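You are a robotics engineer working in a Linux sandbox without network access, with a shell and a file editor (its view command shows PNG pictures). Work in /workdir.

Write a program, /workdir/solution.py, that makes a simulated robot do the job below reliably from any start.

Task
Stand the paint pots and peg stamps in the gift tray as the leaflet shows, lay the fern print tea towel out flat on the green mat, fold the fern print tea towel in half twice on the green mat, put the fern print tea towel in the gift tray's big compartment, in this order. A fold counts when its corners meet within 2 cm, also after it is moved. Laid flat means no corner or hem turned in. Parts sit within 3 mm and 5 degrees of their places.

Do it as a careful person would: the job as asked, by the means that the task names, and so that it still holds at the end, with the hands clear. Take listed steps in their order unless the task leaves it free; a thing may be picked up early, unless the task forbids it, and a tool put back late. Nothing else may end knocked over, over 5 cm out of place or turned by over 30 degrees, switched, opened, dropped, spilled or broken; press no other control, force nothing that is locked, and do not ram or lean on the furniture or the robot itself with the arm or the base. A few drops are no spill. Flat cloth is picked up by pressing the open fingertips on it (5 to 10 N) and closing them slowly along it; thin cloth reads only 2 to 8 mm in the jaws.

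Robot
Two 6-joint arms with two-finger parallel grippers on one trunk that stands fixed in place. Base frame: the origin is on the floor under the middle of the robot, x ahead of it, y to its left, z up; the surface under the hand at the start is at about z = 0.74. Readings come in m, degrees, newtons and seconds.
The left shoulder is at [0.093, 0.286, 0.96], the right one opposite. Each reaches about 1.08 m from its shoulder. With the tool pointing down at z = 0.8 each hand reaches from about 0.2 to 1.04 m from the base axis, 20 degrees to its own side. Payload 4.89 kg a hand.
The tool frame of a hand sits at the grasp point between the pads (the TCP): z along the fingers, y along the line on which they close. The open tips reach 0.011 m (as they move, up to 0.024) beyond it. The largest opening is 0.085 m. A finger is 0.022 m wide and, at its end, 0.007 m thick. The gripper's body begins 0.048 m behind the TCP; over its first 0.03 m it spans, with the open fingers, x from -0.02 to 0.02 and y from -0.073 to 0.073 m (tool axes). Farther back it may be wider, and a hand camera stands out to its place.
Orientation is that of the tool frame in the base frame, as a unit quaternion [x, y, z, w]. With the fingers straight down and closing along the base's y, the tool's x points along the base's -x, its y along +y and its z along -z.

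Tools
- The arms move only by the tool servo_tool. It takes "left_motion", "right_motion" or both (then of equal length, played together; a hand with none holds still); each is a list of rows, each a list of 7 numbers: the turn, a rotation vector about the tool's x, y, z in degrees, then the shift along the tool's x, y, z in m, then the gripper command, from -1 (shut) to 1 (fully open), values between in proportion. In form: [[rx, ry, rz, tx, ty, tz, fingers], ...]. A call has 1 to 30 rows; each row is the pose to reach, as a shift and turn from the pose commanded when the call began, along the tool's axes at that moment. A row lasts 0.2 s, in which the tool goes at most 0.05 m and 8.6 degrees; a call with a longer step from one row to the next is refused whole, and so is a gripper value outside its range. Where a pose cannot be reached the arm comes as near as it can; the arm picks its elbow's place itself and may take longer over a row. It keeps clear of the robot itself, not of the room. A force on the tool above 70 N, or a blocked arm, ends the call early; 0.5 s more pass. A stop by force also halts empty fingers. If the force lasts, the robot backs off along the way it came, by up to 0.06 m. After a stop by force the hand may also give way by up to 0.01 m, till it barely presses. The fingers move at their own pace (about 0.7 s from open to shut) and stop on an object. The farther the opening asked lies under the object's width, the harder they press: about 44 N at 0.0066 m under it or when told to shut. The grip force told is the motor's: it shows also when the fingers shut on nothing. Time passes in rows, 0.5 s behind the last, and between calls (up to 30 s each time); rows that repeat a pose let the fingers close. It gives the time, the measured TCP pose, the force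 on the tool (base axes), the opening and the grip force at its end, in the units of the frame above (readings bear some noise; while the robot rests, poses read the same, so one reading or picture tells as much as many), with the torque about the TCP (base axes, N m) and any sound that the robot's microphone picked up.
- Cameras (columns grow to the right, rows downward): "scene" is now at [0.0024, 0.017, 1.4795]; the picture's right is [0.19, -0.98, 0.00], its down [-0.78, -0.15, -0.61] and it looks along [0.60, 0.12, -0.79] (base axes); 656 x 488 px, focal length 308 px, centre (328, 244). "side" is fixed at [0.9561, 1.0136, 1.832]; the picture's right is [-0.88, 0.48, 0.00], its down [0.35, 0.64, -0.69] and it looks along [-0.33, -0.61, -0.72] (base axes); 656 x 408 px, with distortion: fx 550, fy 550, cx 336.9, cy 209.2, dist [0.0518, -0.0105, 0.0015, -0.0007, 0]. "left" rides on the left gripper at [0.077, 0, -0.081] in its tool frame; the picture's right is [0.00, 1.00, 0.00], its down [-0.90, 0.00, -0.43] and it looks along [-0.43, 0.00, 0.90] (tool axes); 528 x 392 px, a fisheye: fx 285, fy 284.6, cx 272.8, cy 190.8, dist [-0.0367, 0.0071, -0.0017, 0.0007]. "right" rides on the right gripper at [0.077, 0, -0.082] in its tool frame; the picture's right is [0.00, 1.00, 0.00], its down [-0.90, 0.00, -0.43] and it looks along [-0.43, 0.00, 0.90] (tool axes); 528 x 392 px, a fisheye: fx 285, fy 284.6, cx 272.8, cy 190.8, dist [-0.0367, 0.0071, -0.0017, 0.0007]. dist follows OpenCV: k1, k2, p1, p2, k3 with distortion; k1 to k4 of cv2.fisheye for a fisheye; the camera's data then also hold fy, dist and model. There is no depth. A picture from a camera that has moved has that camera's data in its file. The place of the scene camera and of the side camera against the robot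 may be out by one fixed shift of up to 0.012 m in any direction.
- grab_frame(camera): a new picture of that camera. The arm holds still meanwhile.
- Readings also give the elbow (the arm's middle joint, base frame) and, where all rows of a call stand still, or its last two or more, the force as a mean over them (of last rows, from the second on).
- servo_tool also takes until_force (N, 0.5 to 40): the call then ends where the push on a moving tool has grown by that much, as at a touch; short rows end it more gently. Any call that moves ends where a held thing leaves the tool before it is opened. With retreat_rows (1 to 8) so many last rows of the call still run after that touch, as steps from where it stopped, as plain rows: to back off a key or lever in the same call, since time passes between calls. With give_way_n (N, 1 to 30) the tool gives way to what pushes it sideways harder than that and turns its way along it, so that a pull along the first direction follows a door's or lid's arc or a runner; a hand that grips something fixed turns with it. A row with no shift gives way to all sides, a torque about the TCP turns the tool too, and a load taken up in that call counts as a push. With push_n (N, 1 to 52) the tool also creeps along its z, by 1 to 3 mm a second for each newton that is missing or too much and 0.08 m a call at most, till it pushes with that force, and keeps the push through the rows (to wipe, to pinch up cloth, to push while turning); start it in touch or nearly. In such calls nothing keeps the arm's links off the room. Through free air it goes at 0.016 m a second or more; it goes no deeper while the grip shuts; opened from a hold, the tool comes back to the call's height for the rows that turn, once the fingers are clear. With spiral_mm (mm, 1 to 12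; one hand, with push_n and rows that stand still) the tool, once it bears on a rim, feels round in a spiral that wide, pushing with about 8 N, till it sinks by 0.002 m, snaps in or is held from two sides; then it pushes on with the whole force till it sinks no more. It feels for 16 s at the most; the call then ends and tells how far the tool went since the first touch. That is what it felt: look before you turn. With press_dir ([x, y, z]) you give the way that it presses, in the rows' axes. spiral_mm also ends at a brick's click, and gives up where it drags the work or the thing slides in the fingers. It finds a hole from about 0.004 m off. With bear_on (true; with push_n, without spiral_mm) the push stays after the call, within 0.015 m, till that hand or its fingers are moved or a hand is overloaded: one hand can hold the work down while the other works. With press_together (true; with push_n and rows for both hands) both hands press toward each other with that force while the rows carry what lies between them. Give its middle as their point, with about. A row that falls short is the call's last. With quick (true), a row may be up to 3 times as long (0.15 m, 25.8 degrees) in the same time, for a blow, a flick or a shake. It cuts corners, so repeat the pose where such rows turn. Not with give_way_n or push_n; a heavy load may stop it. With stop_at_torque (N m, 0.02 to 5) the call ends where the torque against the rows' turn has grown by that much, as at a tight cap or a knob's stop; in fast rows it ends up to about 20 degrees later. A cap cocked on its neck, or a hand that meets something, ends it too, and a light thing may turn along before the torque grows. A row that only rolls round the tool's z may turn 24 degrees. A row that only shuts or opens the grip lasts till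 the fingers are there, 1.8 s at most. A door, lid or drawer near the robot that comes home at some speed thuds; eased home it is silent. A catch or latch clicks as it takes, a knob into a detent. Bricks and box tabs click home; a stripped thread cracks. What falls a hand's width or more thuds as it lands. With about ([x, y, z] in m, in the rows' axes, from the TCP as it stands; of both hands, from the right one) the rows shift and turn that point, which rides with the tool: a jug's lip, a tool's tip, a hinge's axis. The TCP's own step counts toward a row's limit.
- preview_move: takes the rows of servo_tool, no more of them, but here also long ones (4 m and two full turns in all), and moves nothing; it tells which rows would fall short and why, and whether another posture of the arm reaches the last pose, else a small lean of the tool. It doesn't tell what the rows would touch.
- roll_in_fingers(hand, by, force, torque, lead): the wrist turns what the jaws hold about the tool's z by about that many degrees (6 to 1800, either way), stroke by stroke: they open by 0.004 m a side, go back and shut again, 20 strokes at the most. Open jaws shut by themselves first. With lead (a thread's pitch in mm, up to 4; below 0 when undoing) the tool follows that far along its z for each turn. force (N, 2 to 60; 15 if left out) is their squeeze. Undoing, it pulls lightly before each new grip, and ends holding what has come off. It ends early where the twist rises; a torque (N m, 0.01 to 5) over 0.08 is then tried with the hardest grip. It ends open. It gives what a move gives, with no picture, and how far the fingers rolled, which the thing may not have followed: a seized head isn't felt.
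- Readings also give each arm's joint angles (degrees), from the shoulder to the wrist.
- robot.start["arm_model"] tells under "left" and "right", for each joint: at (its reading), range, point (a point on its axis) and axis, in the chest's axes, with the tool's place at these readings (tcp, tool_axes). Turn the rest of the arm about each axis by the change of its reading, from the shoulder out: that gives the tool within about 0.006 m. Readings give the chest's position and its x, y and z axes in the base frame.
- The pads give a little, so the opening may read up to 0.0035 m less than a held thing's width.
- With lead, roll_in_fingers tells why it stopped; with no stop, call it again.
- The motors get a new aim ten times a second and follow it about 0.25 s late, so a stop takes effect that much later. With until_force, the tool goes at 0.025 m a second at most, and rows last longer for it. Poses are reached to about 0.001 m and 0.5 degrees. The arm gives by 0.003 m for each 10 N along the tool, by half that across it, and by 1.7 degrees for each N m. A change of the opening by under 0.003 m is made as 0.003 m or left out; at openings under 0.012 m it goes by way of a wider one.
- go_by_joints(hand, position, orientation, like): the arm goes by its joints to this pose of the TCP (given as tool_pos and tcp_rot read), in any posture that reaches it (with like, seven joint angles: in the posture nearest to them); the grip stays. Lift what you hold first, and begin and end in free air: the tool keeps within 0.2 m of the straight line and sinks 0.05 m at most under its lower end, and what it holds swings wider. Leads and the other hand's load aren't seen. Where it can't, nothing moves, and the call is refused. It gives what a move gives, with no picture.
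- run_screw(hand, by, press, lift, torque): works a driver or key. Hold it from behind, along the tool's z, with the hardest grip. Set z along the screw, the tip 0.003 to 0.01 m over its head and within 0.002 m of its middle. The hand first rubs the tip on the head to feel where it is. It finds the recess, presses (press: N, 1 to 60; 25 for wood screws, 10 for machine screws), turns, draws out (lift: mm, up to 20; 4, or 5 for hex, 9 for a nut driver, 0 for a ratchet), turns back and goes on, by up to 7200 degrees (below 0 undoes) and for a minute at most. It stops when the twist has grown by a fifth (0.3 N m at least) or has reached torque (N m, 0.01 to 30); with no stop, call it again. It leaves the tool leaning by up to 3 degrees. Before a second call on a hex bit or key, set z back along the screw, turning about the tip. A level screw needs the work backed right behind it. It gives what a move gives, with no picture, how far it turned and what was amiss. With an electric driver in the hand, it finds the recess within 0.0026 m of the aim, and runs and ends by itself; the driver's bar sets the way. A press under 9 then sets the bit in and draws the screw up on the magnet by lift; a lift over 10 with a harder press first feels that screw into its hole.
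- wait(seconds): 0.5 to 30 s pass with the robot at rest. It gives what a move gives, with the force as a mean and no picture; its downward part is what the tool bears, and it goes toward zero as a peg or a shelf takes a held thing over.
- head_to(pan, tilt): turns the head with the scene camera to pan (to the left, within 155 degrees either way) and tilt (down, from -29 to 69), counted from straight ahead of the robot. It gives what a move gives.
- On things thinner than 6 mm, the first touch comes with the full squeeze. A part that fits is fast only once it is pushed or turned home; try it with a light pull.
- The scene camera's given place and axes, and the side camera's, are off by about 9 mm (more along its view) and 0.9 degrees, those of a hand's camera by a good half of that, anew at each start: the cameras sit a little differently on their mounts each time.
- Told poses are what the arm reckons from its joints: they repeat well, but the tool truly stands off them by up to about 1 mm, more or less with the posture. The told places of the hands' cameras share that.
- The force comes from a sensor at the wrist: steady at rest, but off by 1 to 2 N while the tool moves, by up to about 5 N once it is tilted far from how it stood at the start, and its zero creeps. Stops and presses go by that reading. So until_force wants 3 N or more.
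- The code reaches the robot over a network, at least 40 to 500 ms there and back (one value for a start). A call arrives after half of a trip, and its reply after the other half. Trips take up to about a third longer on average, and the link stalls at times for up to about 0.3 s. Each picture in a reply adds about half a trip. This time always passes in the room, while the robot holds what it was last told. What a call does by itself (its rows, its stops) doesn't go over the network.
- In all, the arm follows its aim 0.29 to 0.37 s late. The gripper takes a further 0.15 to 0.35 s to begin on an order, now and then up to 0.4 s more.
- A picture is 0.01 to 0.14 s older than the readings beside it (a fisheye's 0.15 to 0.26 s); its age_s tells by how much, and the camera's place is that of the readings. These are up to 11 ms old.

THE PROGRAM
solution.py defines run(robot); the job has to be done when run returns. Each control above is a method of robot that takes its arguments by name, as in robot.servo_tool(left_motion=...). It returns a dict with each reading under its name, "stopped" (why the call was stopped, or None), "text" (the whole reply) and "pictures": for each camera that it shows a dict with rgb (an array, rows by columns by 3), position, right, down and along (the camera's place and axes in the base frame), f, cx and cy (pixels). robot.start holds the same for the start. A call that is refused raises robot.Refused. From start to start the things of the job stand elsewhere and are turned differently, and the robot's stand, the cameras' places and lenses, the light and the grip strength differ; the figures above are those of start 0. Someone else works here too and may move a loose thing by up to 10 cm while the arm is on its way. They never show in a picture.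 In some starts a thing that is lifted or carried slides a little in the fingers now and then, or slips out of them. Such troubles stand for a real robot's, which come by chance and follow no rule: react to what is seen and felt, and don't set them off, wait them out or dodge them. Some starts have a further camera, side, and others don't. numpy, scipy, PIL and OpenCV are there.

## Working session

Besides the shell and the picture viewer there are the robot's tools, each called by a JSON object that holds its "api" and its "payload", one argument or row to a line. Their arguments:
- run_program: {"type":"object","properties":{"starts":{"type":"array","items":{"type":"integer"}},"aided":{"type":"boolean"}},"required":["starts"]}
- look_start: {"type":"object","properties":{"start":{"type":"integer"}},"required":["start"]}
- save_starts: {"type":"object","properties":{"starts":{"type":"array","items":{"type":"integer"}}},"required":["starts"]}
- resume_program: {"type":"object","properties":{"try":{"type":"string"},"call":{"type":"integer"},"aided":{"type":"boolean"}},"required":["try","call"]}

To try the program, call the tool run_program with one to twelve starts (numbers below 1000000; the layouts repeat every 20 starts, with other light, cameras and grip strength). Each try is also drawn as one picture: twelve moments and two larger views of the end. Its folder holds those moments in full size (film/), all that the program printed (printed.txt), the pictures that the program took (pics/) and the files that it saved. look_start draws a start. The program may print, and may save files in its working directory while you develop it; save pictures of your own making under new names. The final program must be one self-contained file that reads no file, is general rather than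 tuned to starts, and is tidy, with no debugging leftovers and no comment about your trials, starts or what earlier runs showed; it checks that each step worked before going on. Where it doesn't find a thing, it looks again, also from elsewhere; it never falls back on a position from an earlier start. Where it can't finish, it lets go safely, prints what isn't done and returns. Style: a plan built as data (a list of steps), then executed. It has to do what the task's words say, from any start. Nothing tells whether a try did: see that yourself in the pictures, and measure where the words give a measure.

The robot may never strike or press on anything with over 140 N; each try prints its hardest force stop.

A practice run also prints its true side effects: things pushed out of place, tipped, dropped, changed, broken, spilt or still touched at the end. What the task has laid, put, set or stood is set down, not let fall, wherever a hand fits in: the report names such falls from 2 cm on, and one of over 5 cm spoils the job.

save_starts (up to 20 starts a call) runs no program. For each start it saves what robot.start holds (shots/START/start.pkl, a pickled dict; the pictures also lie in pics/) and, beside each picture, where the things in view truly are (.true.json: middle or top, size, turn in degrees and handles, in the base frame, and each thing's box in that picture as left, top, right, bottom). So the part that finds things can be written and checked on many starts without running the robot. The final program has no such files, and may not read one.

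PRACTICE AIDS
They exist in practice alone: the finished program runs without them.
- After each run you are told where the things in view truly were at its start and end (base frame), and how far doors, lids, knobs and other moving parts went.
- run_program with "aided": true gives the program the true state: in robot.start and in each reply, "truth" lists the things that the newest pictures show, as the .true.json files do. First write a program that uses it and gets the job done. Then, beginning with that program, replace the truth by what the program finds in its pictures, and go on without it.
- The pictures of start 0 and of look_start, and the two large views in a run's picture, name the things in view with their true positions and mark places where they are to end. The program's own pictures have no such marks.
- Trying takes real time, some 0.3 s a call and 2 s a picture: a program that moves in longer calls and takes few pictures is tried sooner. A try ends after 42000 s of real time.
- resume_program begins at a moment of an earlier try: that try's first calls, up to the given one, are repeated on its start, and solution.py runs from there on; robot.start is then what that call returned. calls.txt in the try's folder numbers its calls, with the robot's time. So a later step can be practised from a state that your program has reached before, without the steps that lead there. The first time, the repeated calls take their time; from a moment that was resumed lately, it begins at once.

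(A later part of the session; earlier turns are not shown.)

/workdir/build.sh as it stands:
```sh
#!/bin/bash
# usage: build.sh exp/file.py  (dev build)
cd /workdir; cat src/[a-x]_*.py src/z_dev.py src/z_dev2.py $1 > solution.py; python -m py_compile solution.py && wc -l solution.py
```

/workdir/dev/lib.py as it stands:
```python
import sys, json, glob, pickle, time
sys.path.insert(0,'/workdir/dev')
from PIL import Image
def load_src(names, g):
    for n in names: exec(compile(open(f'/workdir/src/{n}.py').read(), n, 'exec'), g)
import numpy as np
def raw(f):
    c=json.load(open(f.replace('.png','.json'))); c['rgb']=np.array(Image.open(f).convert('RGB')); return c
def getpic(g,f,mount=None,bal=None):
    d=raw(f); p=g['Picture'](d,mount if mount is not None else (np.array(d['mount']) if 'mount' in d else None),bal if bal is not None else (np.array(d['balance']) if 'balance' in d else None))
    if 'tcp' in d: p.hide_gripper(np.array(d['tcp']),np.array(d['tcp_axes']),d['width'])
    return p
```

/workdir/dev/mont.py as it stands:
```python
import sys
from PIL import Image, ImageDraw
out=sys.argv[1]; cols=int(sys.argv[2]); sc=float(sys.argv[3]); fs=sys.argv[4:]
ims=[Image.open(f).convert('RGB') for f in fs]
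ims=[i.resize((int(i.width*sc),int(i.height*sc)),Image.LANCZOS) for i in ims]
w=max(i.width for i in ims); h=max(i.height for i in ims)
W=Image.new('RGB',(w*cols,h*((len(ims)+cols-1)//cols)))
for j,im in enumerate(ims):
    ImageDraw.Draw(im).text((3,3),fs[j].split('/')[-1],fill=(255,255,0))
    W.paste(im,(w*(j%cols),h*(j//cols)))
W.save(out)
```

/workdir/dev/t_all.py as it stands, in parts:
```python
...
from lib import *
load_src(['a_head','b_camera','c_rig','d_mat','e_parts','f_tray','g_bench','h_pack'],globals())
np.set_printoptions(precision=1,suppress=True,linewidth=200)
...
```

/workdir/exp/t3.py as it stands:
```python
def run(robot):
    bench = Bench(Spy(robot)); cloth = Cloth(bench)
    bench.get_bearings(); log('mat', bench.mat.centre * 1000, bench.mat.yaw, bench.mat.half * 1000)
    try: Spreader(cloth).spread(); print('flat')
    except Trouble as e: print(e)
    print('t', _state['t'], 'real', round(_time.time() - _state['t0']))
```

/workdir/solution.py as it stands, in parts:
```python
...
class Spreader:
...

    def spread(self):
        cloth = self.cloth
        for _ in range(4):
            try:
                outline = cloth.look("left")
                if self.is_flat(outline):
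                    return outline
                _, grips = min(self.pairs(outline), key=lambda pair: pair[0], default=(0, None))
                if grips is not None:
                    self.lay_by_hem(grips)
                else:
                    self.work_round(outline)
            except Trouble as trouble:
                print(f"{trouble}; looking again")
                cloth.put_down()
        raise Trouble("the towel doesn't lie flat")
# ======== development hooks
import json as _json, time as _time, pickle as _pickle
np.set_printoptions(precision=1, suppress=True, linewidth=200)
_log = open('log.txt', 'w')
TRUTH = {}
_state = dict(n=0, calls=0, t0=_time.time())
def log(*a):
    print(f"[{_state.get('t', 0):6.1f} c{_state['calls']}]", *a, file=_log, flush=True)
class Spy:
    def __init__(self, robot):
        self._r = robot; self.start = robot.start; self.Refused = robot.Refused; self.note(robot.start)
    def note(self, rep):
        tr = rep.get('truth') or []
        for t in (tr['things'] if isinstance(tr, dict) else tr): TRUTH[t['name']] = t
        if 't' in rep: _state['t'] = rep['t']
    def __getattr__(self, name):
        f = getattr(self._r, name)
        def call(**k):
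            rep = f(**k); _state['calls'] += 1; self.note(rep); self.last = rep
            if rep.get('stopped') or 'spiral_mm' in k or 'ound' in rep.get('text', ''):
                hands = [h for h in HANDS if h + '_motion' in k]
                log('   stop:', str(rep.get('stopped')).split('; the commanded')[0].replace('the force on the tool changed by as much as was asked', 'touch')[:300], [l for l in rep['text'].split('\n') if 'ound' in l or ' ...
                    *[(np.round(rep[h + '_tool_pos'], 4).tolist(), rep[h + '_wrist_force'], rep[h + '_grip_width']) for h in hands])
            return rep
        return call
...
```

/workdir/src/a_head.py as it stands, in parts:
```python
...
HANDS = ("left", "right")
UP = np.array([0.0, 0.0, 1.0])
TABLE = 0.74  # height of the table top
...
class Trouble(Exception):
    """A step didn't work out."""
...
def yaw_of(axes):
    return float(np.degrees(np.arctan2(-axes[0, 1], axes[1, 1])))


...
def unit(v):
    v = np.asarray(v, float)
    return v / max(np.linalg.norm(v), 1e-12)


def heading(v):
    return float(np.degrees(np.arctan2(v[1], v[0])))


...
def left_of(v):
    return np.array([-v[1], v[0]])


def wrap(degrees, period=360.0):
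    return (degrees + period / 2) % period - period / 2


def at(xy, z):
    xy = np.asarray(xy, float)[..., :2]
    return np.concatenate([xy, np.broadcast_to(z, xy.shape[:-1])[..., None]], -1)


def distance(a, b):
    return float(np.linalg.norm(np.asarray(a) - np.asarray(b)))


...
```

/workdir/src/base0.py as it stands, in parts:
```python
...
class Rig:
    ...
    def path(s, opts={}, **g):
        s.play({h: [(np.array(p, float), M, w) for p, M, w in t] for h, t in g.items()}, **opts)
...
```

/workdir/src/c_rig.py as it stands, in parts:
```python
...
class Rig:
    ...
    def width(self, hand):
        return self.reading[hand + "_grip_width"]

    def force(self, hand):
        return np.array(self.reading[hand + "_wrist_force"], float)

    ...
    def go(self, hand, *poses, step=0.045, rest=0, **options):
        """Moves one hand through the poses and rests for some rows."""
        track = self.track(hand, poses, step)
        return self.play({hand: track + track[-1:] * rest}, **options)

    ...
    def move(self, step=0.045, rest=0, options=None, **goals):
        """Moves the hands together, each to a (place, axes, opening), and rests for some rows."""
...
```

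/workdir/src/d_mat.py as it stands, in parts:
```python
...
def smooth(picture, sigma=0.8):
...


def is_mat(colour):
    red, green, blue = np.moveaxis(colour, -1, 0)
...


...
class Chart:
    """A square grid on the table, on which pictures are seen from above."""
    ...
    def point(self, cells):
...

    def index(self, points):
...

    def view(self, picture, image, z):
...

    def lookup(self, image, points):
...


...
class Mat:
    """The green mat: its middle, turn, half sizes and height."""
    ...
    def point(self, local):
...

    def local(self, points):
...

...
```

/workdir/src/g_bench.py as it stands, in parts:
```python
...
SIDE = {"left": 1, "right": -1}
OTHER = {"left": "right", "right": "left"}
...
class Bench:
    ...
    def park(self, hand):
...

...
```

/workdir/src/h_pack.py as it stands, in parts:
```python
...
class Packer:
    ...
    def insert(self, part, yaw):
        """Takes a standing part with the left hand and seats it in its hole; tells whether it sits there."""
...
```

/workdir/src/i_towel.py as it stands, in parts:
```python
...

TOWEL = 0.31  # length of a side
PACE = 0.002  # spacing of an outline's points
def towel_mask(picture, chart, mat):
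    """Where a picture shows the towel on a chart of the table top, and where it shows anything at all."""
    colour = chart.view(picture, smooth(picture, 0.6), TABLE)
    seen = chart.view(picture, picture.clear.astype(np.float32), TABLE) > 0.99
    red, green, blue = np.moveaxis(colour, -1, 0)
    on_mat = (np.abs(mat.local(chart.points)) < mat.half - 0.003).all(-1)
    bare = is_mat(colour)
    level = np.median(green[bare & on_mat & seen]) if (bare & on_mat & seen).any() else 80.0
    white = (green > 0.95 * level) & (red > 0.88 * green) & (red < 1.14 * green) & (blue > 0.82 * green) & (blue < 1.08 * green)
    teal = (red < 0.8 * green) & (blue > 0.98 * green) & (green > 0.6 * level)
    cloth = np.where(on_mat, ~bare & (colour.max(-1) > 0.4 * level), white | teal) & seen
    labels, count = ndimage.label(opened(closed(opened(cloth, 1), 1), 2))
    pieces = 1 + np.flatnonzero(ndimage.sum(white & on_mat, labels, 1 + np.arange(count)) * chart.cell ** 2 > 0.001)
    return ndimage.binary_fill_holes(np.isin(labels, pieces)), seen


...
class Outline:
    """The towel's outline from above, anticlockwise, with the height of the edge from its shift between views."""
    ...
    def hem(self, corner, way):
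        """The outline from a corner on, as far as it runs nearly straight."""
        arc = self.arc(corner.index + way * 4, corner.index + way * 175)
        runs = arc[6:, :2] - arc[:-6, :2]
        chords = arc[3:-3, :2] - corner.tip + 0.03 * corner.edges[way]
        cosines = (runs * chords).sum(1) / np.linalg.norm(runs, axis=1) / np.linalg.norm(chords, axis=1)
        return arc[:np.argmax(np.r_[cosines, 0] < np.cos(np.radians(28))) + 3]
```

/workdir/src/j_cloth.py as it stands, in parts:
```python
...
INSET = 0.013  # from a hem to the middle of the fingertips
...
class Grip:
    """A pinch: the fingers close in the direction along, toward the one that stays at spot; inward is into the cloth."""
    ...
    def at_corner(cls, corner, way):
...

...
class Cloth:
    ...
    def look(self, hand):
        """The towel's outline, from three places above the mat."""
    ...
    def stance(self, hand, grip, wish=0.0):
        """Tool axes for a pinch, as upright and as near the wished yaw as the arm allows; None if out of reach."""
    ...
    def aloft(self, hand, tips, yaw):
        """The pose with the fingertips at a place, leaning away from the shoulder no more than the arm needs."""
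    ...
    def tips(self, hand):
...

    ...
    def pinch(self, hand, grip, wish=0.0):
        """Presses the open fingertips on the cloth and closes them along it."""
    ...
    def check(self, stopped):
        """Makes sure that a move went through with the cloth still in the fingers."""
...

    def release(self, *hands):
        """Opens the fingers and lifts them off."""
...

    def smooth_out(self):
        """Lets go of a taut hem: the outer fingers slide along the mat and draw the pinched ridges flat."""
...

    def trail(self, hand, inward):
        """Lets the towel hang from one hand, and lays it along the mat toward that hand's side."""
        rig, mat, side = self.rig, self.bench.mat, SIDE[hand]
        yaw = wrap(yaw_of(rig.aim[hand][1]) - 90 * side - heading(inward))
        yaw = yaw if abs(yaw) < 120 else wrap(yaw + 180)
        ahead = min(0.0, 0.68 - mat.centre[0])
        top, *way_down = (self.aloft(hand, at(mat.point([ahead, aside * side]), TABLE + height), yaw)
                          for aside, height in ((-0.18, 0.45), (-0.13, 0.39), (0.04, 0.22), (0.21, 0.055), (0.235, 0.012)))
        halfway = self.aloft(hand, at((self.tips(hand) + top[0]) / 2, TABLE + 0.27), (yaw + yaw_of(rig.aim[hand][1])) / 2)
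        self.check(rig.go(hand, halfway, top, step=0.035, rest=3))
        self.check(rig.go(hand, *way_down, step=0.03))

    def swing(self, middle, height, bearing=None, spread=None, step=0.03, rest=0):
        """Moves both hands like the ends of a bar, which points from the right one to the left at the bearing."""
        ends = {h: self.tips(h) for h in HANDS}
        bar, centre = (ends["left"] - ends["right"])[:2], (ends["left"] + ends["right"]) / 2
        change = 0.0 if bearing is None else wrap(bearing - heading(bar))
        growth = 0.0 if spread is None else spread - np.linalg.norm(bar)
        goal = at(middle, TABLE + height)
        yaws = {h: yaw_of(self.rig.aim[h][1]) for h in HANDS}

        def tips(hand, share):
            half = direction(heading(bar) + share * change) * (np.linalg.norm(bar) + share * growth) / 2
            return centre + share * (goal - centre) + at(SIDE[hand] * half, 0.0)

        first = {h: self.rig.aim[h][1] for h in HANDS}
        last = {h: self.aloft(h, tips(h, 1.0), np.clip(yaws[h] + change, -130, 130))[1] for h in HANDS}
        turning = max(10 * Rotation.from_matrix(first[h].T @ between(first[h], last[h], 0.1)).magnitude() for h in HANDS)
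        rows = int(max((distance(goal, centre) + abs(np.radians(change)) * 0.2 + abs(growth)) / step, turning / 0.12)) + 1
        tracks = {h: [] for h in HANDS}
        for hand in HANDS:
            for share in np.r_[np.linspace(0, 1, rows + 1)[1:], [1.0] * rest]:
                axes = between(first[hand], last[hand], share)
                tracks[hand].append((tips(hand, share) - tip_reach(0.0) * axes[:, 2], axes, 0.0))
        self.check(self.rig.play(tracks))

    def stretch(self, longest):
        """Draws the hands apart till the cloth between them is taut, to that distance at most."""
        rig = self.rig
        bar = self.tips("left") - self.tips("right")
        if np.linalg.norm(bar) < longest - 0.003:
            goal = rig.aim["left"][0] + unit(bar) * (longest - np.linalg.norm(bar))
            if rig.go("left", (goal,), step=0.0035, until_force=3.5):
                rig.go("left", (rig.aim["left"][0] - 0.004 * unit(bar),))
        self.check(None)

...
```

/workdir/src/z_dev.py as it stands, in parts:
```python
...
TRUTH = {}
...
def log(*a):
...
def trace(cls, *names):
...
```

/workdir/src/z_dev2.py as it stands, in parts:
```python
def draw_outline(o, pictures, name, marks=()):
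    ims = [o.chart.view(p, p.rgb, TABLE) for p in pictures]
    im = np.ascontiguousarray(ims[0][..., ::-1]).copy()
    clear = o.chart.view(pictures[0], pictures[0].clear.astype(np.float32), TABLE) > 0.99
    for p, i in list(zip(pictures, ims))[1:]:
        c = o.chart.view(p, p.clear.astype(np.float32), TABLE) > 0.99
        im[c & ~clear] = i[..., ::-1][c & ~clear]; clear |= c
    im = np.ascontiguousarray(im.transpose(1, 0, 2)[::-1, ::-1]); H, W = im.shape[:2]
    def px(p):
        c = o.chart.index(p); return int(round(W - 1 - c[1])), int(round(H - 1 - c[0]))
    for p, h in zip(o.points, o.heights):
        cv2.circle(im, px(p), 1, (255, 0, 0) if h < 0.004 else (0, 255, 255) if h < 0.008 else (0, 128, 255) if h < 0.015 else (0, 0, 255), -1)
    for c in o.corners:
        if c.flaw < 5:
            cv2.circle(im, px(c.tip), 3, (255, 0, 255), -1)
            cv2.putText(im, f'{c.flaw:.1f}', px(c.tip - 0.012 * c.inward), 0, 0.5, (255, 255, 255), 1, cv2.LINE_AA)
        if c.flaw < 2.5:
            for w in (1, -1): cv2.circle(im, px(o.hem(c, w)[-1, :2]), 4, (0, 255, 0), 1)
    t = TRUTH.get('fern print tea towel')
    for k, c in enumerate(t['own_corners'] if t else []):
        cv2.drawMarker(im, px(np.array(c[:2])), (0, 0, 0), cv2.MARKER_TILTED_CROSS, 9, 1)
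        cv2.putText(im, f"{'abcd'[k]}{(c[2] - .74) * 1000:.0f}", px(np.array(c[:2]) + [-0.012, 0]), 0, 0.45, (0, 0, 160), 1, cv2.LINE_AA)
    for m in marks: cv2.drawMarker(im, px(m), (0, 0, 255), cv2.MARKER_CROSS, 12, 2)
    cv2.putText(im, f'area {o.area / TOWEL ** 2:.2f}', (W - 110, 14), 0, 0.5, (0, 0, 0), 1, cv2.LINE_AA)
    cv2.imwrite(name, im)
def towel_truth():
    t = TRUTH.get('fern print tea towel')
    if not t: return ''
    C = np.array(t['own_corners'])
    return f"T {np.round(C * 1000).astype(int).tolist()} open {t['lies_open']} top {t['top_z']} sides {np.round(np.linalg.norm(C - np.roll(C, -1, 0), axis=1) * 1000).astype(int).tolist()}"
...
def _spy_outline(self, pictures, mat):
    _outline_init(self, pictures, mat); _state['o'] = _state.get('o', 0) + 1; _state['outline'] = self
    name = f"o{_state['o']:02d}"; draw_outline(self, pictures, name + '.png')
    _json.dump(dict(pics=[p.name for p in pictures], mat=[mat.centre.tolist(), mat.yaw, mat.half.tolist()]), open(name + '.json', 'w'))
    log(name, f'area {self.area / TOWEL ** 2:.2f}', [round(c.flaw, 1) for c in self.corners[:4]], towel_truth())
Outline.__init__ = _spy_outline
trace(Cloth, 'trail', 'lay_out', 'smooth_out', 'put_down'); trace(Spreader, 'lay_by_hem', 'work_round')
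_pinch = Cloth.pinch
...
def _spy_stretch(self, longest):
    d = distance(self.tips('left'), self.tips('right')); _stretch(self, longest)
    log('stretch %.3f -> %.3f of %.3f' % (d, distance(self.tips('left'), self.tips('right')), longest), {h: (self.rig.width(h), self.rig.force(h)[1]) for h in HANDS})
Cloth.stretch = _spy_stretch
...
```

```bash
cd /workdir; cat > dev/tl.sh <<'EOF'
#!/bin/bash
# towel log + montage of outlines: tl.sh run_dir [scale] [cols]
grep -v '  pic\|stop: touch' $1/log.txt | sed 's/T \[\[.*\]\] open/open/; s/top 0\.[0-9]* //' | cut -c1-170
python dev/mont.py dev/m.png ${3:-4} ${2:-0.75} $1/o*.png
EOF
chmod +x dev/tl.sh; dev/tl.sh runs/019_start7
```

```text
[  15.2 c12] mat [675.   69.8] 0.147089354144214 [189.9 260. ]
[  27.6 c19] o01 area 0.35 [3.1, 3.6, 4.2, 4.8] open 0.26 sides [118, 101, 220, 122]
[  27.6 c19] work_round (Outline)
[  37.6 c23] pinch left [632.9 100.6] yaw 48 tilt 0 w 0.0028 took 10
[  37.6 c23] trail (left, [-673.1 -739.6])
[  54.3 c31] o02 area 0.56 [2.5, 2.8, 3.0, 4.0] open 0.42 sides [260, 97, 349, 177]
[  71.0 c41] o03 area 0.56 [3.5, 3.6, 4.3, 4.5] open 0.42 sides [260, 96, 353, 180]
[  71.0 c41] work_round (Outline)
[  85.6 c45] pinch left [679.7 313.5] yaw 81 tilt 0 w 0.0028 took 15
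[  85.6 c45] trail (left, [-150.1 -988.7])
[ 102.9 c53] o04 area 0.55 [0.2, 1.0, 4.1, 4.2] open 0.42 sides [223, 171, 407, 165]
[ 112.2 c57] pinch right [739.3 119.5] yaw 23 tilt 0 w 0.0028 took 9
[ 112.2 c57] lay_out (0.3875, 1)
[ 119.7 c60]    stop: stopped in row 7 (left hand): touch  ([0.6753, 0.1825, 1.134], [0.6, -2.7, -0.1], 0.0028)
[ 120.7 c61] stretch 0.192 -> 0.204 of 0.388 {'left': (0.0028, np.float64(-1.6)), 'right': (0.0025, np.float64(1.4))}
[ 141.6 c74] o05 area 0.48 [0.1, 1.4, 2.4, 3.4] open 0.36 sides [122, 102, 218, 220]
[ 151.1 c78] pinch right [707.2  -8.6] yaw 41 tilt 0 w 0.0025 took 10
[ 151.1 c78] lay_out (0.3875, 1)
[ 166.7 c82] stretch 0.248 -> 0.388 of 0.388 {'left': (0.0028, np.float64(0.1)), 'right': (0.0025, np.float64(0.0))}
[ 187.9 c95] o06 area 0.70 [0.2, 0.3, 3.3, 4.6] open 0.53 sides [353, 204, 360, 205]
[ 201.8 c99] pinch right [ 586.8 -119.1] yaw -56 tilt 0 w 0.0028 took 14
[ 201.8 c99] lay_out (0.3875, 1)
[ 208.2 c102] stretch 0.382 -> 0.388 of 0.388 {'left': (0.0028, np.float64(0.0)), 'right': (0.0028, np.float64(0.4))}
[ 235.7 c118] o07 area 0.64 [0.2, 0.4, 2.4, 2.7] open 0.47 sides [308, 107, 404, 241]
[ 235.7 c118] lay_by_hem ({'left': <<run_path>.Grip object at 0x7f982e1adfd0>, 'right': <<run_path>.Grip object at 0x7f982e1ad)
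[ 250.1 c122] pinch left [548.8 243.7] yaw 72 tilt 0 w 0.0028 took 14
[ 265.3 c126] pinch right [662.2 180.8] yaw 58 tilt 0 w 0.0025 took 15
[ 265.3 c126] lay_out (0.1596, -1)
[ 274.9 c129]    stop: stopped in row 10 (left hand): touch  ([0.6751, 0.1622, 1.1314], [-0.3, -2.1, 0.3], 0.0028)
[ 275.9 c130] stretch 0.125 -> 0.151 of 0.160 {'left': (0.0028, np.float64(-0.1)), 'right': (0.0025, np.float64(0.2))}
[ 284.8 c134] smooth_out ()
[ 303.3 c145] o08 area 0.73 [0.5, 0.6, 1.5, 2.4] open 0.54 sides [228, 233, 144, 214]
[ 303.3 c145] lay_by_hem ({'left': <<run_path>.Grip object at 0x7f982e1ada20>, 'right': <<run_path>.Grip object at 0x7f982e1ad)
[ 319.5 c149] pinch left [784.1   2.3] yaw -95 tilt 0 w 0.0028 took 16
[ 331.0 c153] pinch right [558.   -3.1] yaw -97 tilt 0 w 0.0047 took 12
[ 331.0 c153] lay_out (0.2561, -1)
[ 340.4 c156]    stop: stopped in row 9 (left hand): touch  ([0.6747, 0.2026, 1.133], [-0.4, -2.5, 0.6], 0.0028)
[ 341.4 c157] stretch 0.221 -> 0.239 of 0.256 {'left': (0.0028, np.float64(0.1)), 'right': (0.0043, np.float64(0.2))}
[ 350.3 c161] smooth_out ()
```

View /workdir/dev/m.png

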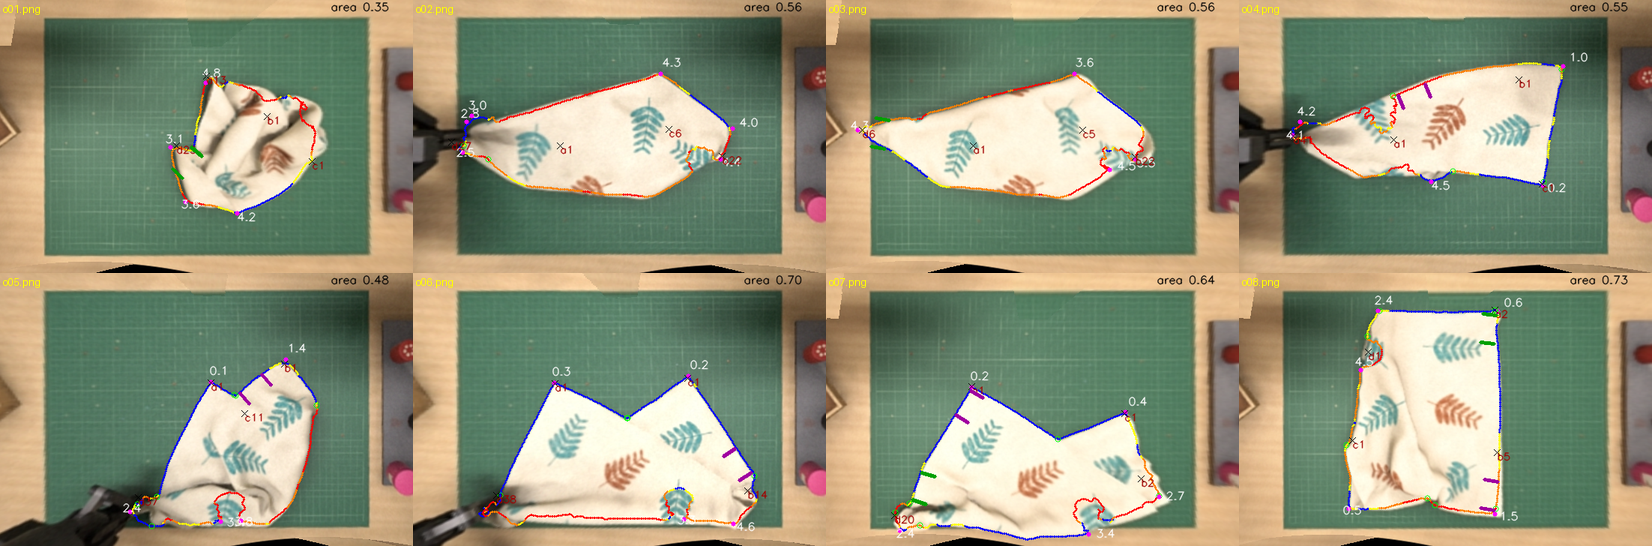

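```bash
cd /workdir && grep -h 'stop:\|pinch\|CHECK' runs/019_start4/log.txt | grep -v 'touch  ' | cut -c1-200; grep -h 'CHECK' runs/019_start*/log.txt | cut -c1-200; grep -h 'pinch' runs/019_start*/log.txt | awk '{print $(NF-2)}' | sort | uniq -c | tr '\n' ' '; python dev/mont.py dev/m.png 5 0.62 runs/019_start4/o*.png runs/019_start8/o*.png
```

```text
[  37.5 c23] pinch left [569.7 115.8] yaw 35 tilt 0 w 0.0035 took 14
[  65.6 c35] pinch right [659.6  51.6] yaw 0 tilt 0 w 0.0027 took 12
[ 109.3 c56] pinch right [597.3 127.5] yaw 45 tilt 0 w 0.0025 took 14
[ 152.5 c79] pinch left [625.6 210.2] yaw -91 tilt 0 w 0.0053 took 9
[ 156.2 c80] pinch right [449.7 187. ] yaw -111 tilt 0 w 0.04 took 4
[ 183.8 c97] pinch left [615.1 212.4] yaw -81 tilt 0 w 0.006 took 10
[ 186.7 c98] pinch right [478.6 196.8] yaw -74 tilt 1 w 0.04 took 3
[ 211.7 c114] pinch left [612.3 209.6] yaw -75 tilt 0 w 0.0053 took 10
[ 215.0 c115] pinch right [425.5 209.1] yaw -90 tilt 1 w 0.04 took 3
      1 0.002       1 0.0023       3 0.0024       8 0.0025      13 0.0027       6 0.0028       2 0.0029       3 0.0031       2 0.0032       3 0.0035       1 0.0039       1 0.0043       1 0.0047       2 0.0053       1 0.0055       1 0.006       1 0.0082       3 0.04 
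```

View /workdir/dev/m.png

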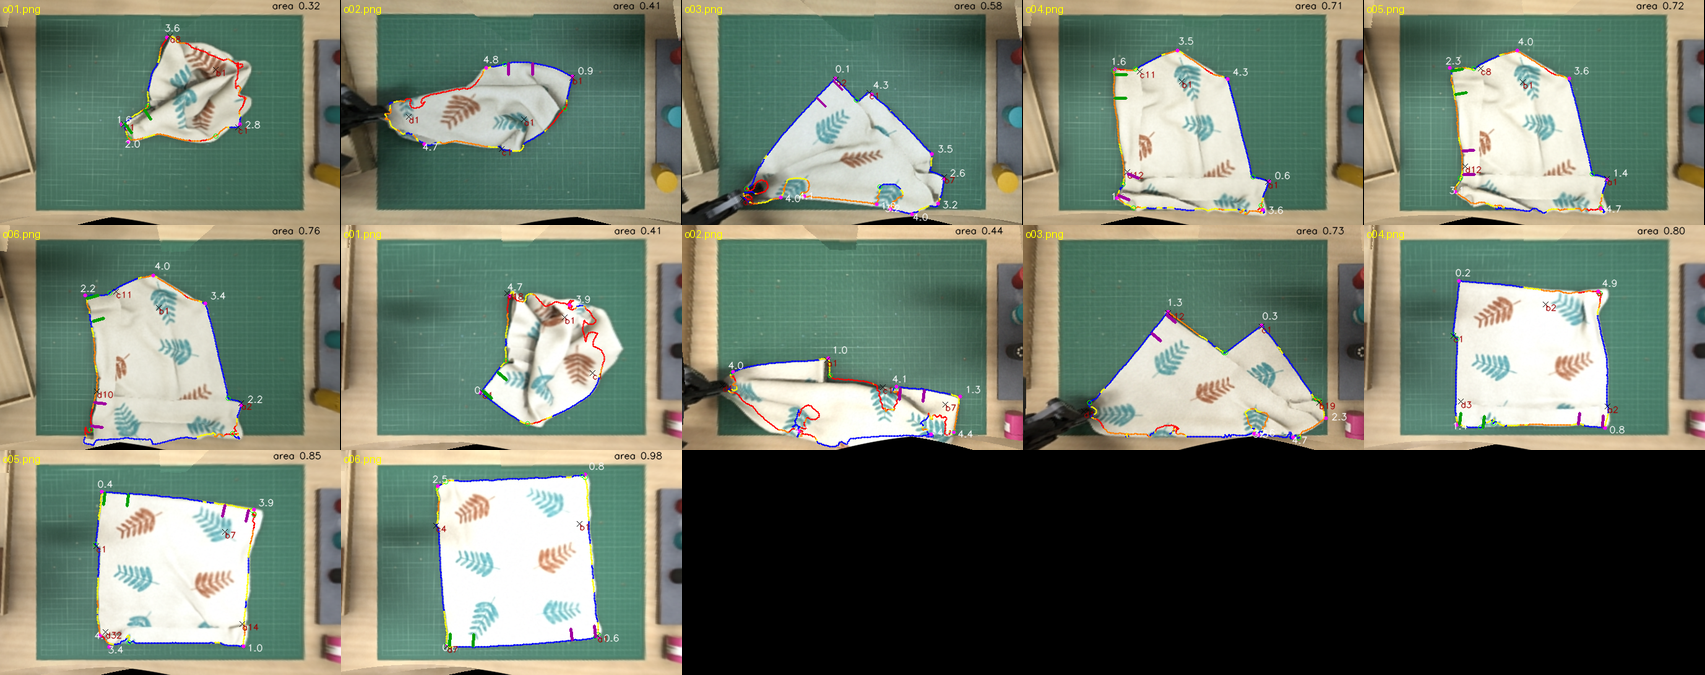

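```bash
cd /workdir && cat > dev/t_out.py <<'EOF'
# re-draws outlines offline: t_out.py runs/X/o01.json ... -> dev/o/*.png
import sys, os; sys.path.insert(0,'/workdir/dev')
from lib import *
g=globals(); load_src(['a_head','b_camera','c_rig','d_mat','i_towel'],g)
src=open('/workdir/src/z_dev2.py').read(); TRUTH={}
exec(src[:src.index('def towel_truth')])
def load(f):
    j=json.load(open(f)); d=os.path.dirname(f)
    pics=[getpic(g,f'{d}/{n}.png') for n in j['pics']]
    TRUTH.clear(); TRUTH.update(json.load(open(f"{d}/{j['pics'][-1]}.json"))['truth'])
    return pics, Mat(j['mat'][0],j['mat'][1],j['mat'][2],TABLE)
if __name__=='__main__':
    os.makedirs('/workdir/dev/o',exist_ok=True)
    for f in glob.glob('/workdir/dev/o/*'): os.remove(f)
    for k,f in enumerate(sys.argv[1:]):
        f=f.replace('.png','.json'); pics,mat=load(f); t=time.time(); o=Outline(pics,mat)
        draw_outline(o,pics,f"/workdir/dev/o/{k:02d}_{f.split('/')[-2]}_{f.split('/')[-1][:3]}.png")
EOF
python - <<'EOF'
import sys; sys.path.insert(0,'/workdir/dev')
from t_out import *
import matplotlib
EOF
cat > dev/col.py <<'EOF'
import sys; sys.path.insert(0,'/workdir/dev')
from t_out import *
ims=[]
for f in sys.argv[1:]:
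    pics,mat=load(f); chart=Chart(mat.centre, mat.half+[0.028,0.07],0.0012); im=np.full((400,400,3),255,np.uint8)
    for p in pics:
        c=chart.view(p,smooth(p,0.6),TABLE); seen=chart.view(p,p.clear.astype(np.float32),TABLE)>0.99
        c=c[seen][::3]; r,b=c[:,0]/(c[:,1]+1e-3),c[:,2]/(c[:,1]+1e-3)
        x=np.clip((r-0.2)/1.6*400,0,399).astype(int); y=np.clip((1.4-b)/1.0*400,0,399).astype(int); im[y,x]=np.clip(c[:,::-1]*0.85,0,255)
    for v in (0.6,0.8,1.0,1.2): 
        im[:,int((v-0.2)/1.6*400)]=(0,0,0); im[int((1.4-v)*400),:]=(0,0,0)
    cv2.putText(im,f.split('/')[1]+' bal '+str(pics[0].balance.round(2)),(2,12),0,0.4,(0,0,0)); ims.append(im)
cv2.imwrite('/workdir/dev/m.png',np.vstack([np.hstack(ims[:3]),np.hstack(ims[3:6])]))
EOF
python dev/col.py runs/019_start7/o06.json runs/019_start8/o02.json runs/019_start8/o06.json runs/019_start4/o04.json runs/019_start0/o05.json runs/019_start17/o03.json
```

```text
Traceback (most recent call last):
  File "<stdin>", line 3, in <module>
ModuleNotFoundError: No module named 'matplotlib'
```

View /workdir/dev/m.png

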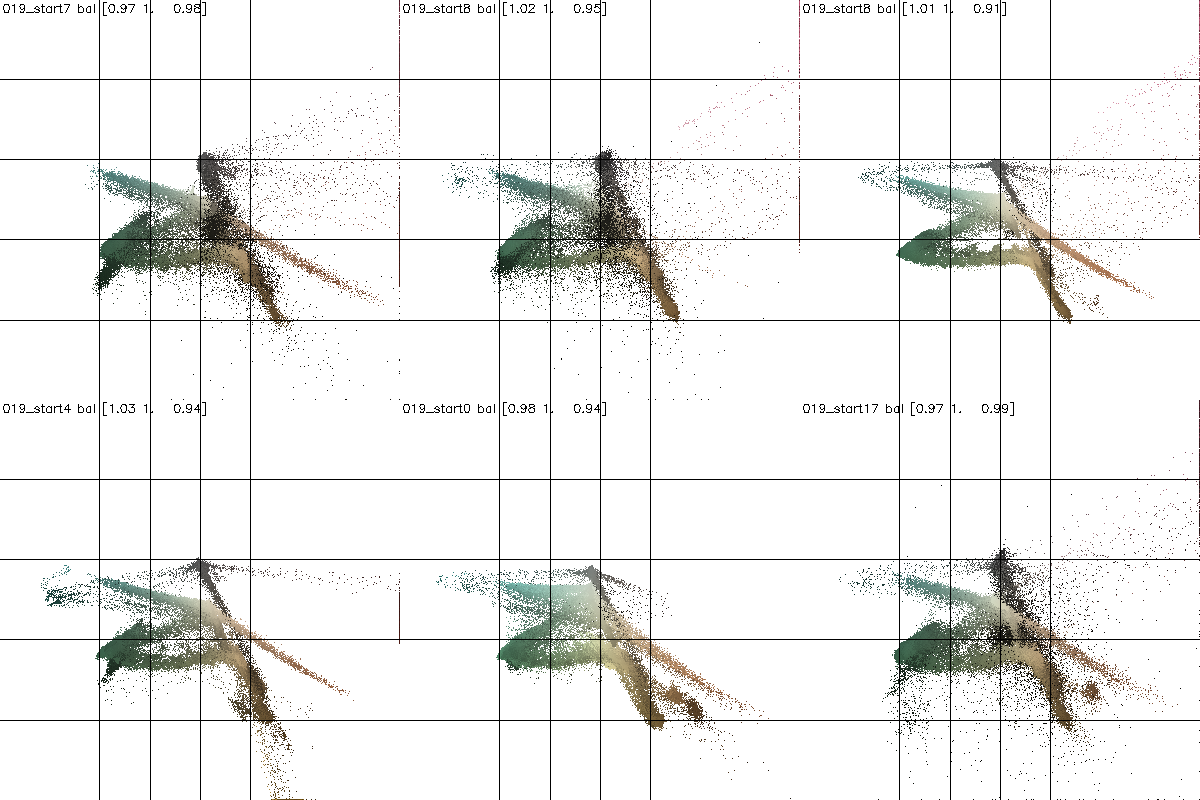

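```bash
cd /workdir && python - <<'EOF'
p='/workdir/src/i_towel.py'; s=open(p).read()
s=s.replace('TOWEL = 0.31  # length of a side','LONG, SHORT = 0.43, 0.295  # the towel\'s sides')
s=s.replace("bare = is_mat(colour)\n","bare = is_mat(colour) & (blue < 0.885 * green)\n")
s=s.replace("teal = (red < 0.8 * green) & (blue > 0.98 * green) & (green > 0.6 * level)","teal = (red < 0.9 * green) & (blue > 0.885 * green) & (green > 0.8 * level)\n    brown = (red > 1.1 * green) & (red < 1.8 * green) & (blue + 0.36 * red > 1.21 * green) & (blue < 0.9 * green) & (green > 0.6 * level)")
s=s.replace("white | teal) & seen","white | teal | brown) & seen")
s=s.replace("corner.index + way * 175","corner.index + way * 220")
open(p,'w').write(s)
p='/workdir/src/z_dev2.py'; s=open(p).read()
s=s.replace("TOWEL ** 2","LONG / SHORT"); open(p,'w').write(s)
EOF
python dev/t_out.py runs/019_start7/o0{2,4,6}.json runs/019_start8/o0{2,3,6}.json runs/019_start4/o04.json runs/019_start0/o0{2,3,5}.json runs/019_start17/o0{2,3}.json && python dev/mont.py dev/m.png 4 0.75 dev/o/*.png
```

```text
(no output)
```

View /workdir/dev/m.png

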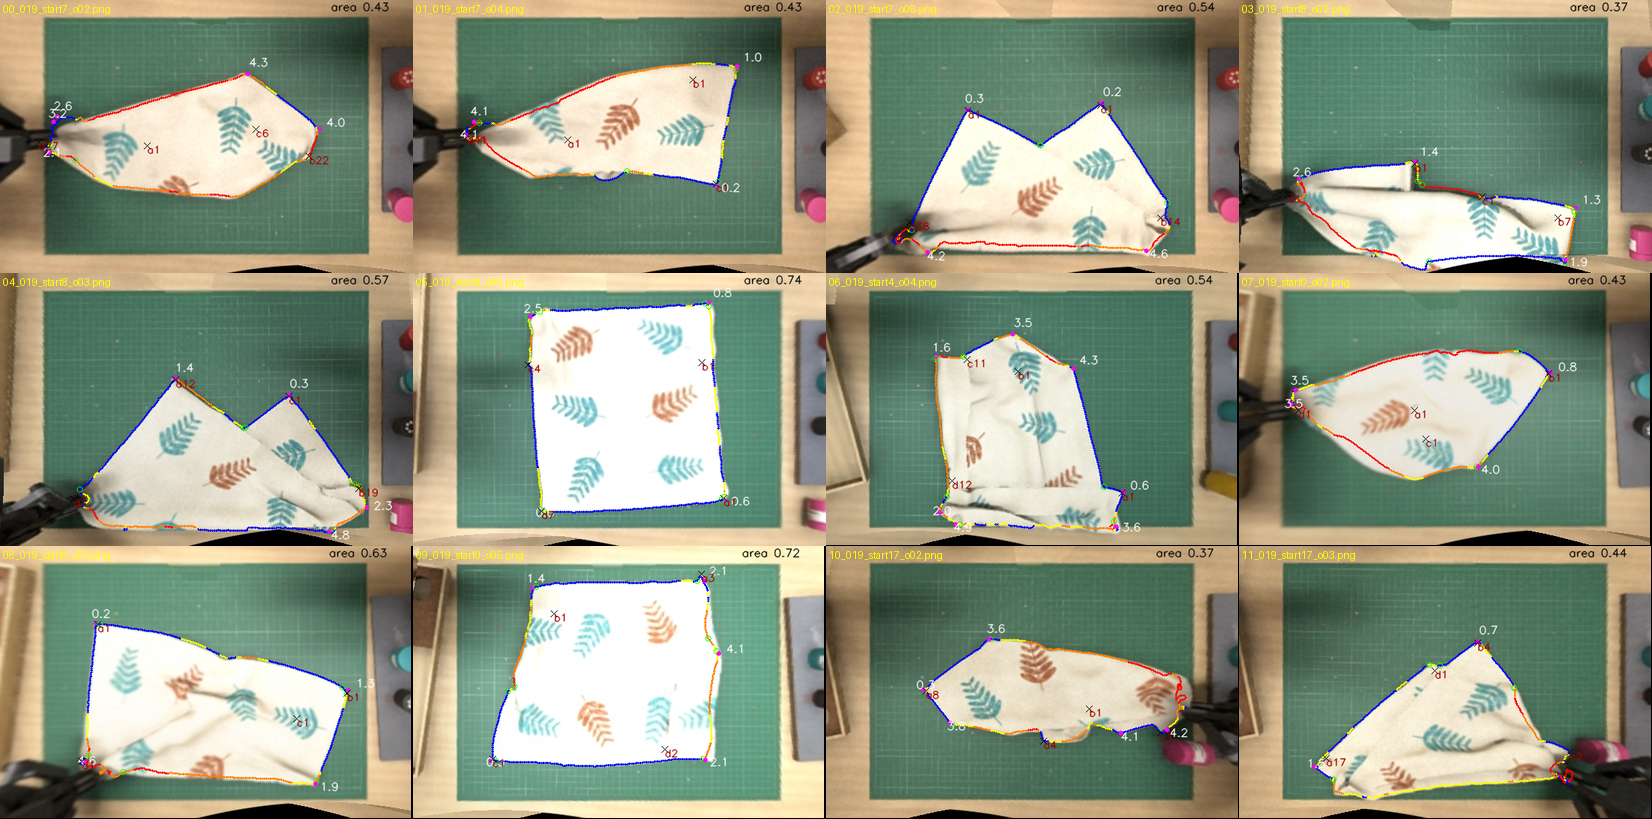

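```bash
cd /workdir && python - <<'EOF'
p='/workdir/src/j_cloth.py'; s=open(p).read()
a=s.index("    def trail(self"); b=s.index("    def swing(self")
s=s[:a]+'''    def trail(self, hand, inward):
        """Lets the towel hang from one hand, and draws it out along the mat toward that hand's side."""
        rig, mat, side = self.rig, self.bench.mat, SIDE[hand]
        self.bench.park(OTHER[hand])
        yaw = wrap(yaw_of(rig.aim[hand][1]) - 90 * side - heading(inward))
        yaw = yaw if abs(yaw) < 120 else wrap(yaw + 180)
        ahead = min(0.0, 0.72 - mat.centre[0])
        top, *way_down = (self.aloft(hand, at(mat.point([ahead, aside * side]), TABLE + height), yaw)
                          for aside, height in ((-0.15, 0.535), (-0.12, 0.49), (0.05, 0.32), (0.25, 0.12), (0.3, 0.09)))
        halfway = self.aloft(hand, at((self.tips(hand) + top[0]) / 2, TABLE + 0.33), (yaw + yaw_of(rig.aim[hand][1])) / 2)
        self.check(rig.go(hand, halfway, top, step=0.035, rest=4))
        self.check(rig.go(hand, *way_down, step=0.03))

'''+s[b:]
a=s.index("    def stretch(self")
s=s[:a]+'''    def spread(self):
        return distance(self.tips("left"), self.tips("right"))

    def stretch(self, longest):
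        """Draws the hands apart till the cloth between them is taut, or they are that far apart."""
        rig = self.rig
        way, slack = unit(self.tips("left") - self.tips("right")), longest - self.spread()
        if slack > 0.004 and rig.move(step=0.0025, options={"until_force": 3.5},
                                      **{h: (rig.aim[h][0] + SIDE[h] * way * slack / 2,) for h in HANDS}):
            rig.move(**{h: (rig.aim[h][0] - SIDE[h] * way * 0.002,) for h in HANDS})
        self.check(None)

    def hoist(self, longest):
        """Hangs the towel between both hands, taut, over the middle of the mat."""
        mat = self.bench.mat
        here = (self.tips("left") + self.tips("right"))[:2] / 2
        near = mat.point([min(0.0, 0.72 - mat.centre[0]), 0.0])
        self.swing((here + near) / 2, 0.17, spread=min(self.spread() - 0.015, longest - 0.015))
        self.swing(near, 0.38, mat.yaw + 90, rest=2)
        self.stretch(longest)

    def lay(self, trailing, depth, middle):
        """Lays down what hangs that deep, trailing away from the robot (1) or toward it (-1), about a line on the mat."""
        end = middle - trailing * depth / 2
        for ahead, height, step, rest in ((depth + 0.055, depth + 0.03, 0.03, 3), (depth + 0.03, depth - 0.015, 0.015, 0),
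                                          (0.045, 0.03, 0.025, 0), (0.0, 0.008, 0.015, 0)):
            self.swing(self.bench.mat.point([end + trailing * ahead, 0]), height, step=step, rest=rest)

    def put_down(self):
        """Lowers what the hands still hold onto the mat and lets go."""
        rig, mat = self.rig, self.bench.mat
        for hand in [h for h in self.held if rig.width(h) < 0.0008]:
            self.release(hand)
        if len(self.held) == 1:
            hand = next(iter(self.held))
            self.bench.park(OTHER[hand])
            spot = mat.point(np.clip(mat.local(self.tips(hand)), [-0.12, -0.2], [0.03, 0.2]))
            rig.go(hand, self.aloft(hand, at(spot, self.tips(hand)[2]), yaw_of(rig.aim[hand][1])),
                   self.aloft(hand, at(spot, TABLE + 0.03), yaw_of(rig.aim[hand][1])), step=0.03)
        elif self.held:
            rig.move(step=0.03, **{h: (rig.aim[h][0] + (TABLE + 0.03 - self.tips(h)[2]) * UP,) for h in HANDS})
        if self.held:
            self.release(*self.held)
'''
open(p,'w').write(s)
EOF
cat > src/k_spread.py <<'EOF'
# ---------------------------------------------------------------- spreading the towel

class Spreader:
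    """Goes hand over hand from corner to corner, till it lays the towel out by the two ends of a long hem."""

    def __init__(self, cloth):
        self.cloth, self.mat = cloth, cloth.bench.mat
        self.chance = np.random.default_rng(0)

    def is_flat(self, outline):
        size = sorted(cv2.minAreaRect(outline.points.astype(np.float32))[1])
        corners = [c for c in outline.corners if c.flaw < 1.5]
        return (len(corners) == 4 and size[0] > SHORT - 0.01 and size[1] > LONG - 0.01 and outline.area > 0.96 * size[0] * size[1]
                and (np.abs(self.mat.local(outline.points)) < self.mat.half).all())

    def grip_at(self, outline, corner, toward):
        """A pinch at a corner, if it can be along the edge that runs most nearly toward a point; and how nearly."""
        chord = unit(toward - corner.tip)
        way = max((1, -1), key=lambda w: corner.edges[w] @ chord)
        for grip in (Grip.at_corner(corner, way), Grip.at_corner(corner, -way)):
            if corner.flaw < 4 and outline.chart.lookup(outline.mask, grip.spot - 0.006 * grip.inward):
                return grip, grip.along @ chord
        return Grip(corner.tip + 0.034 * corner.inward, left_of(corner.inward), corner.inward, centred=True), 0.0

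    def doubt(self, corner):
        """The cost of relying on a corner; chance keeps a choice that fails from being made again and again."""
        return min(corner.flaw, 4) + self.chance.uniform(0, 0.4)

    def openings(self, outline):
        """Yields (cost, pinches by hand, whether they are a long hem's ends) with both hands free."""
        for corner in outline.corners:
            grip = self.grip_at(outline, corner, outline.centre)[0]
            for hand in HANDS:
                across = SIDE[hand] * self.mat.local(grip.spot)[1] < 0
                yield 4 + self.doubt(corner) - 8 * distance(corner.tip, outline.centre) + across, {hand: grip}, False
            for other in (c for c in outline.corners if c.tip[1] < corner.tip[1] and max(c.flaw, corner.flaw) < 2.5):
                (left, first), (right, second) = self.grip_at(outline, corner, other.tip), self.grip_at(outline, other, corner.tip)
                length = distance(corner.tip, other.tip)
                by_hem = min(first, second) > 0.9 and abs(length - LONG + 0.02) < 0.045
                if length > SHORT + 0.04:
                    grips = {"left": left, "right": right} if corner.flaw > other.flaw else {"right": right, "left": left}
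                    yield self.doubt(corner) + self.doubt(other) + 1.5 * (not by_hem), grips, by_hem

    def sequels(self, outline, holder):
        """Yields the like for the free hand, while the other one holds on."""
        anchor = self.cloth.tips(holder)
        for corner in outline.corners:
            grip, aligned = self.grip_at(outline, corner, anchor[:2])
            length = distance(at(corner.tip, TABLE), anchor)
            by_hem = aligned > 0.92 and abs(length - LONG + 0.035) < 0.05 and corner.flaw < 2.5
            if distance(grip.spot, anchor[:2]) > 0.22 and SIDE[holder] * (anchor[1] - grip.spot[1]) > 0.1:
                yield self.doubt(corner) - 2 * by_hem - 14 * min(length, LONG + 0.03), {OTHER[holder]: grip}, by_hem

    def advance(self):
        """Looks, and takes the next step; gives the outline once the towel lies flat."""
        cloth = self.cloth
        holder = next(iter(cloth.held), None)
        outline = cloth.look(OTHER[holder] if holder else "left")
        if holder is None and self.is_flat(outline):
            return outline
        options = sorted(self.sequels(outline, holder) if holder else self.openings(outline), key=lambda option: option[0])
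        for _, grips, by_hem in options:
            if all(cloth.stance(hand, grip) is not None for hand, grip in grips.items()):
                return self.take(grips, by_hem)
        raise Trouble("no corner of the towel is within reach")

    def take(self, grips, by_hem):
        """Makes the pinches, and lays the towel as suits them; the last one is kept, unless the towel should be flat."""
        cloth, (keeper, last) = self.cloth, list(grips.items())[-1]
        spots = {h: grips[h].spot if h in grips else cloth.tips(h)[:2] for h in HANDS}
        bar, alone = spots["left"] - spots["right"], len(grips) + len(cloth.held) == 1
        if alone:
            cloth.bench.park(OTHER[keeper])
        for hand, grip in grips.items():
            cloth.pinch(hand, grip, 0.0 if alone else wrap(heading(bar) - 90))
        if alone:
            return cloth.trail(keeper, last.inward + last.along * (not last.centred))
        cloth.hoist(0.5)
        if cloth.spread() < 0.28:
            cloth.release(OTHER[keeper])
            return cloth.trail(keeper, [0, -SIDE[keeper]])
        if by_hem and cloth.spread() < LONG - 0.02:
            cloth.lay(1 if left_of(bar) @ last.inward < 0 else -1, SHORT - INSET, -0.012)
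            return cloth.smooth_out()
        cloth.lay(1, SHORT - INSET, -0.012)
        return cloth.release(OTHER[keeper])

    def spread(self):
        for _ in range(7):
            try:
                outline = self.advance()
                if outline is not None:
                    return outline
            except Trouble as trouble:
                print(f"{trouble}; looking again")
                self.cloth.put_down()
        raise Trouble("the towel doesn't lie flat")
EOF
python - <<'EOF'
p='/workdir/src/z_dev2.py'; s=open(p).read()
s=s.replace("trace(Cloth, 'trail', 'lay_out', 'smooth_out', 'put_down'); trace(Spreader, 'lay_by_hem', 'work_round')","trace(Cloth, 'trail', 'lay', 'smooth_out', 'put_down')")
s=s.replace("self.rig.force(h)[1])","float(self.rig.force(h)[1]))")
s=s.replace("[round(c.flaw, 1) for c in self.corners[:4]],","[round(c.flaw, 1) for c in self.corners[:4]], np.round(np.array(cv2.minAreaRect(self.points.astype(np.float32))[1]) * 1000),")
open(p,'w').write(s)
EOF
./build.sh exp/t3.py
```

```text
1698 solution.py
```

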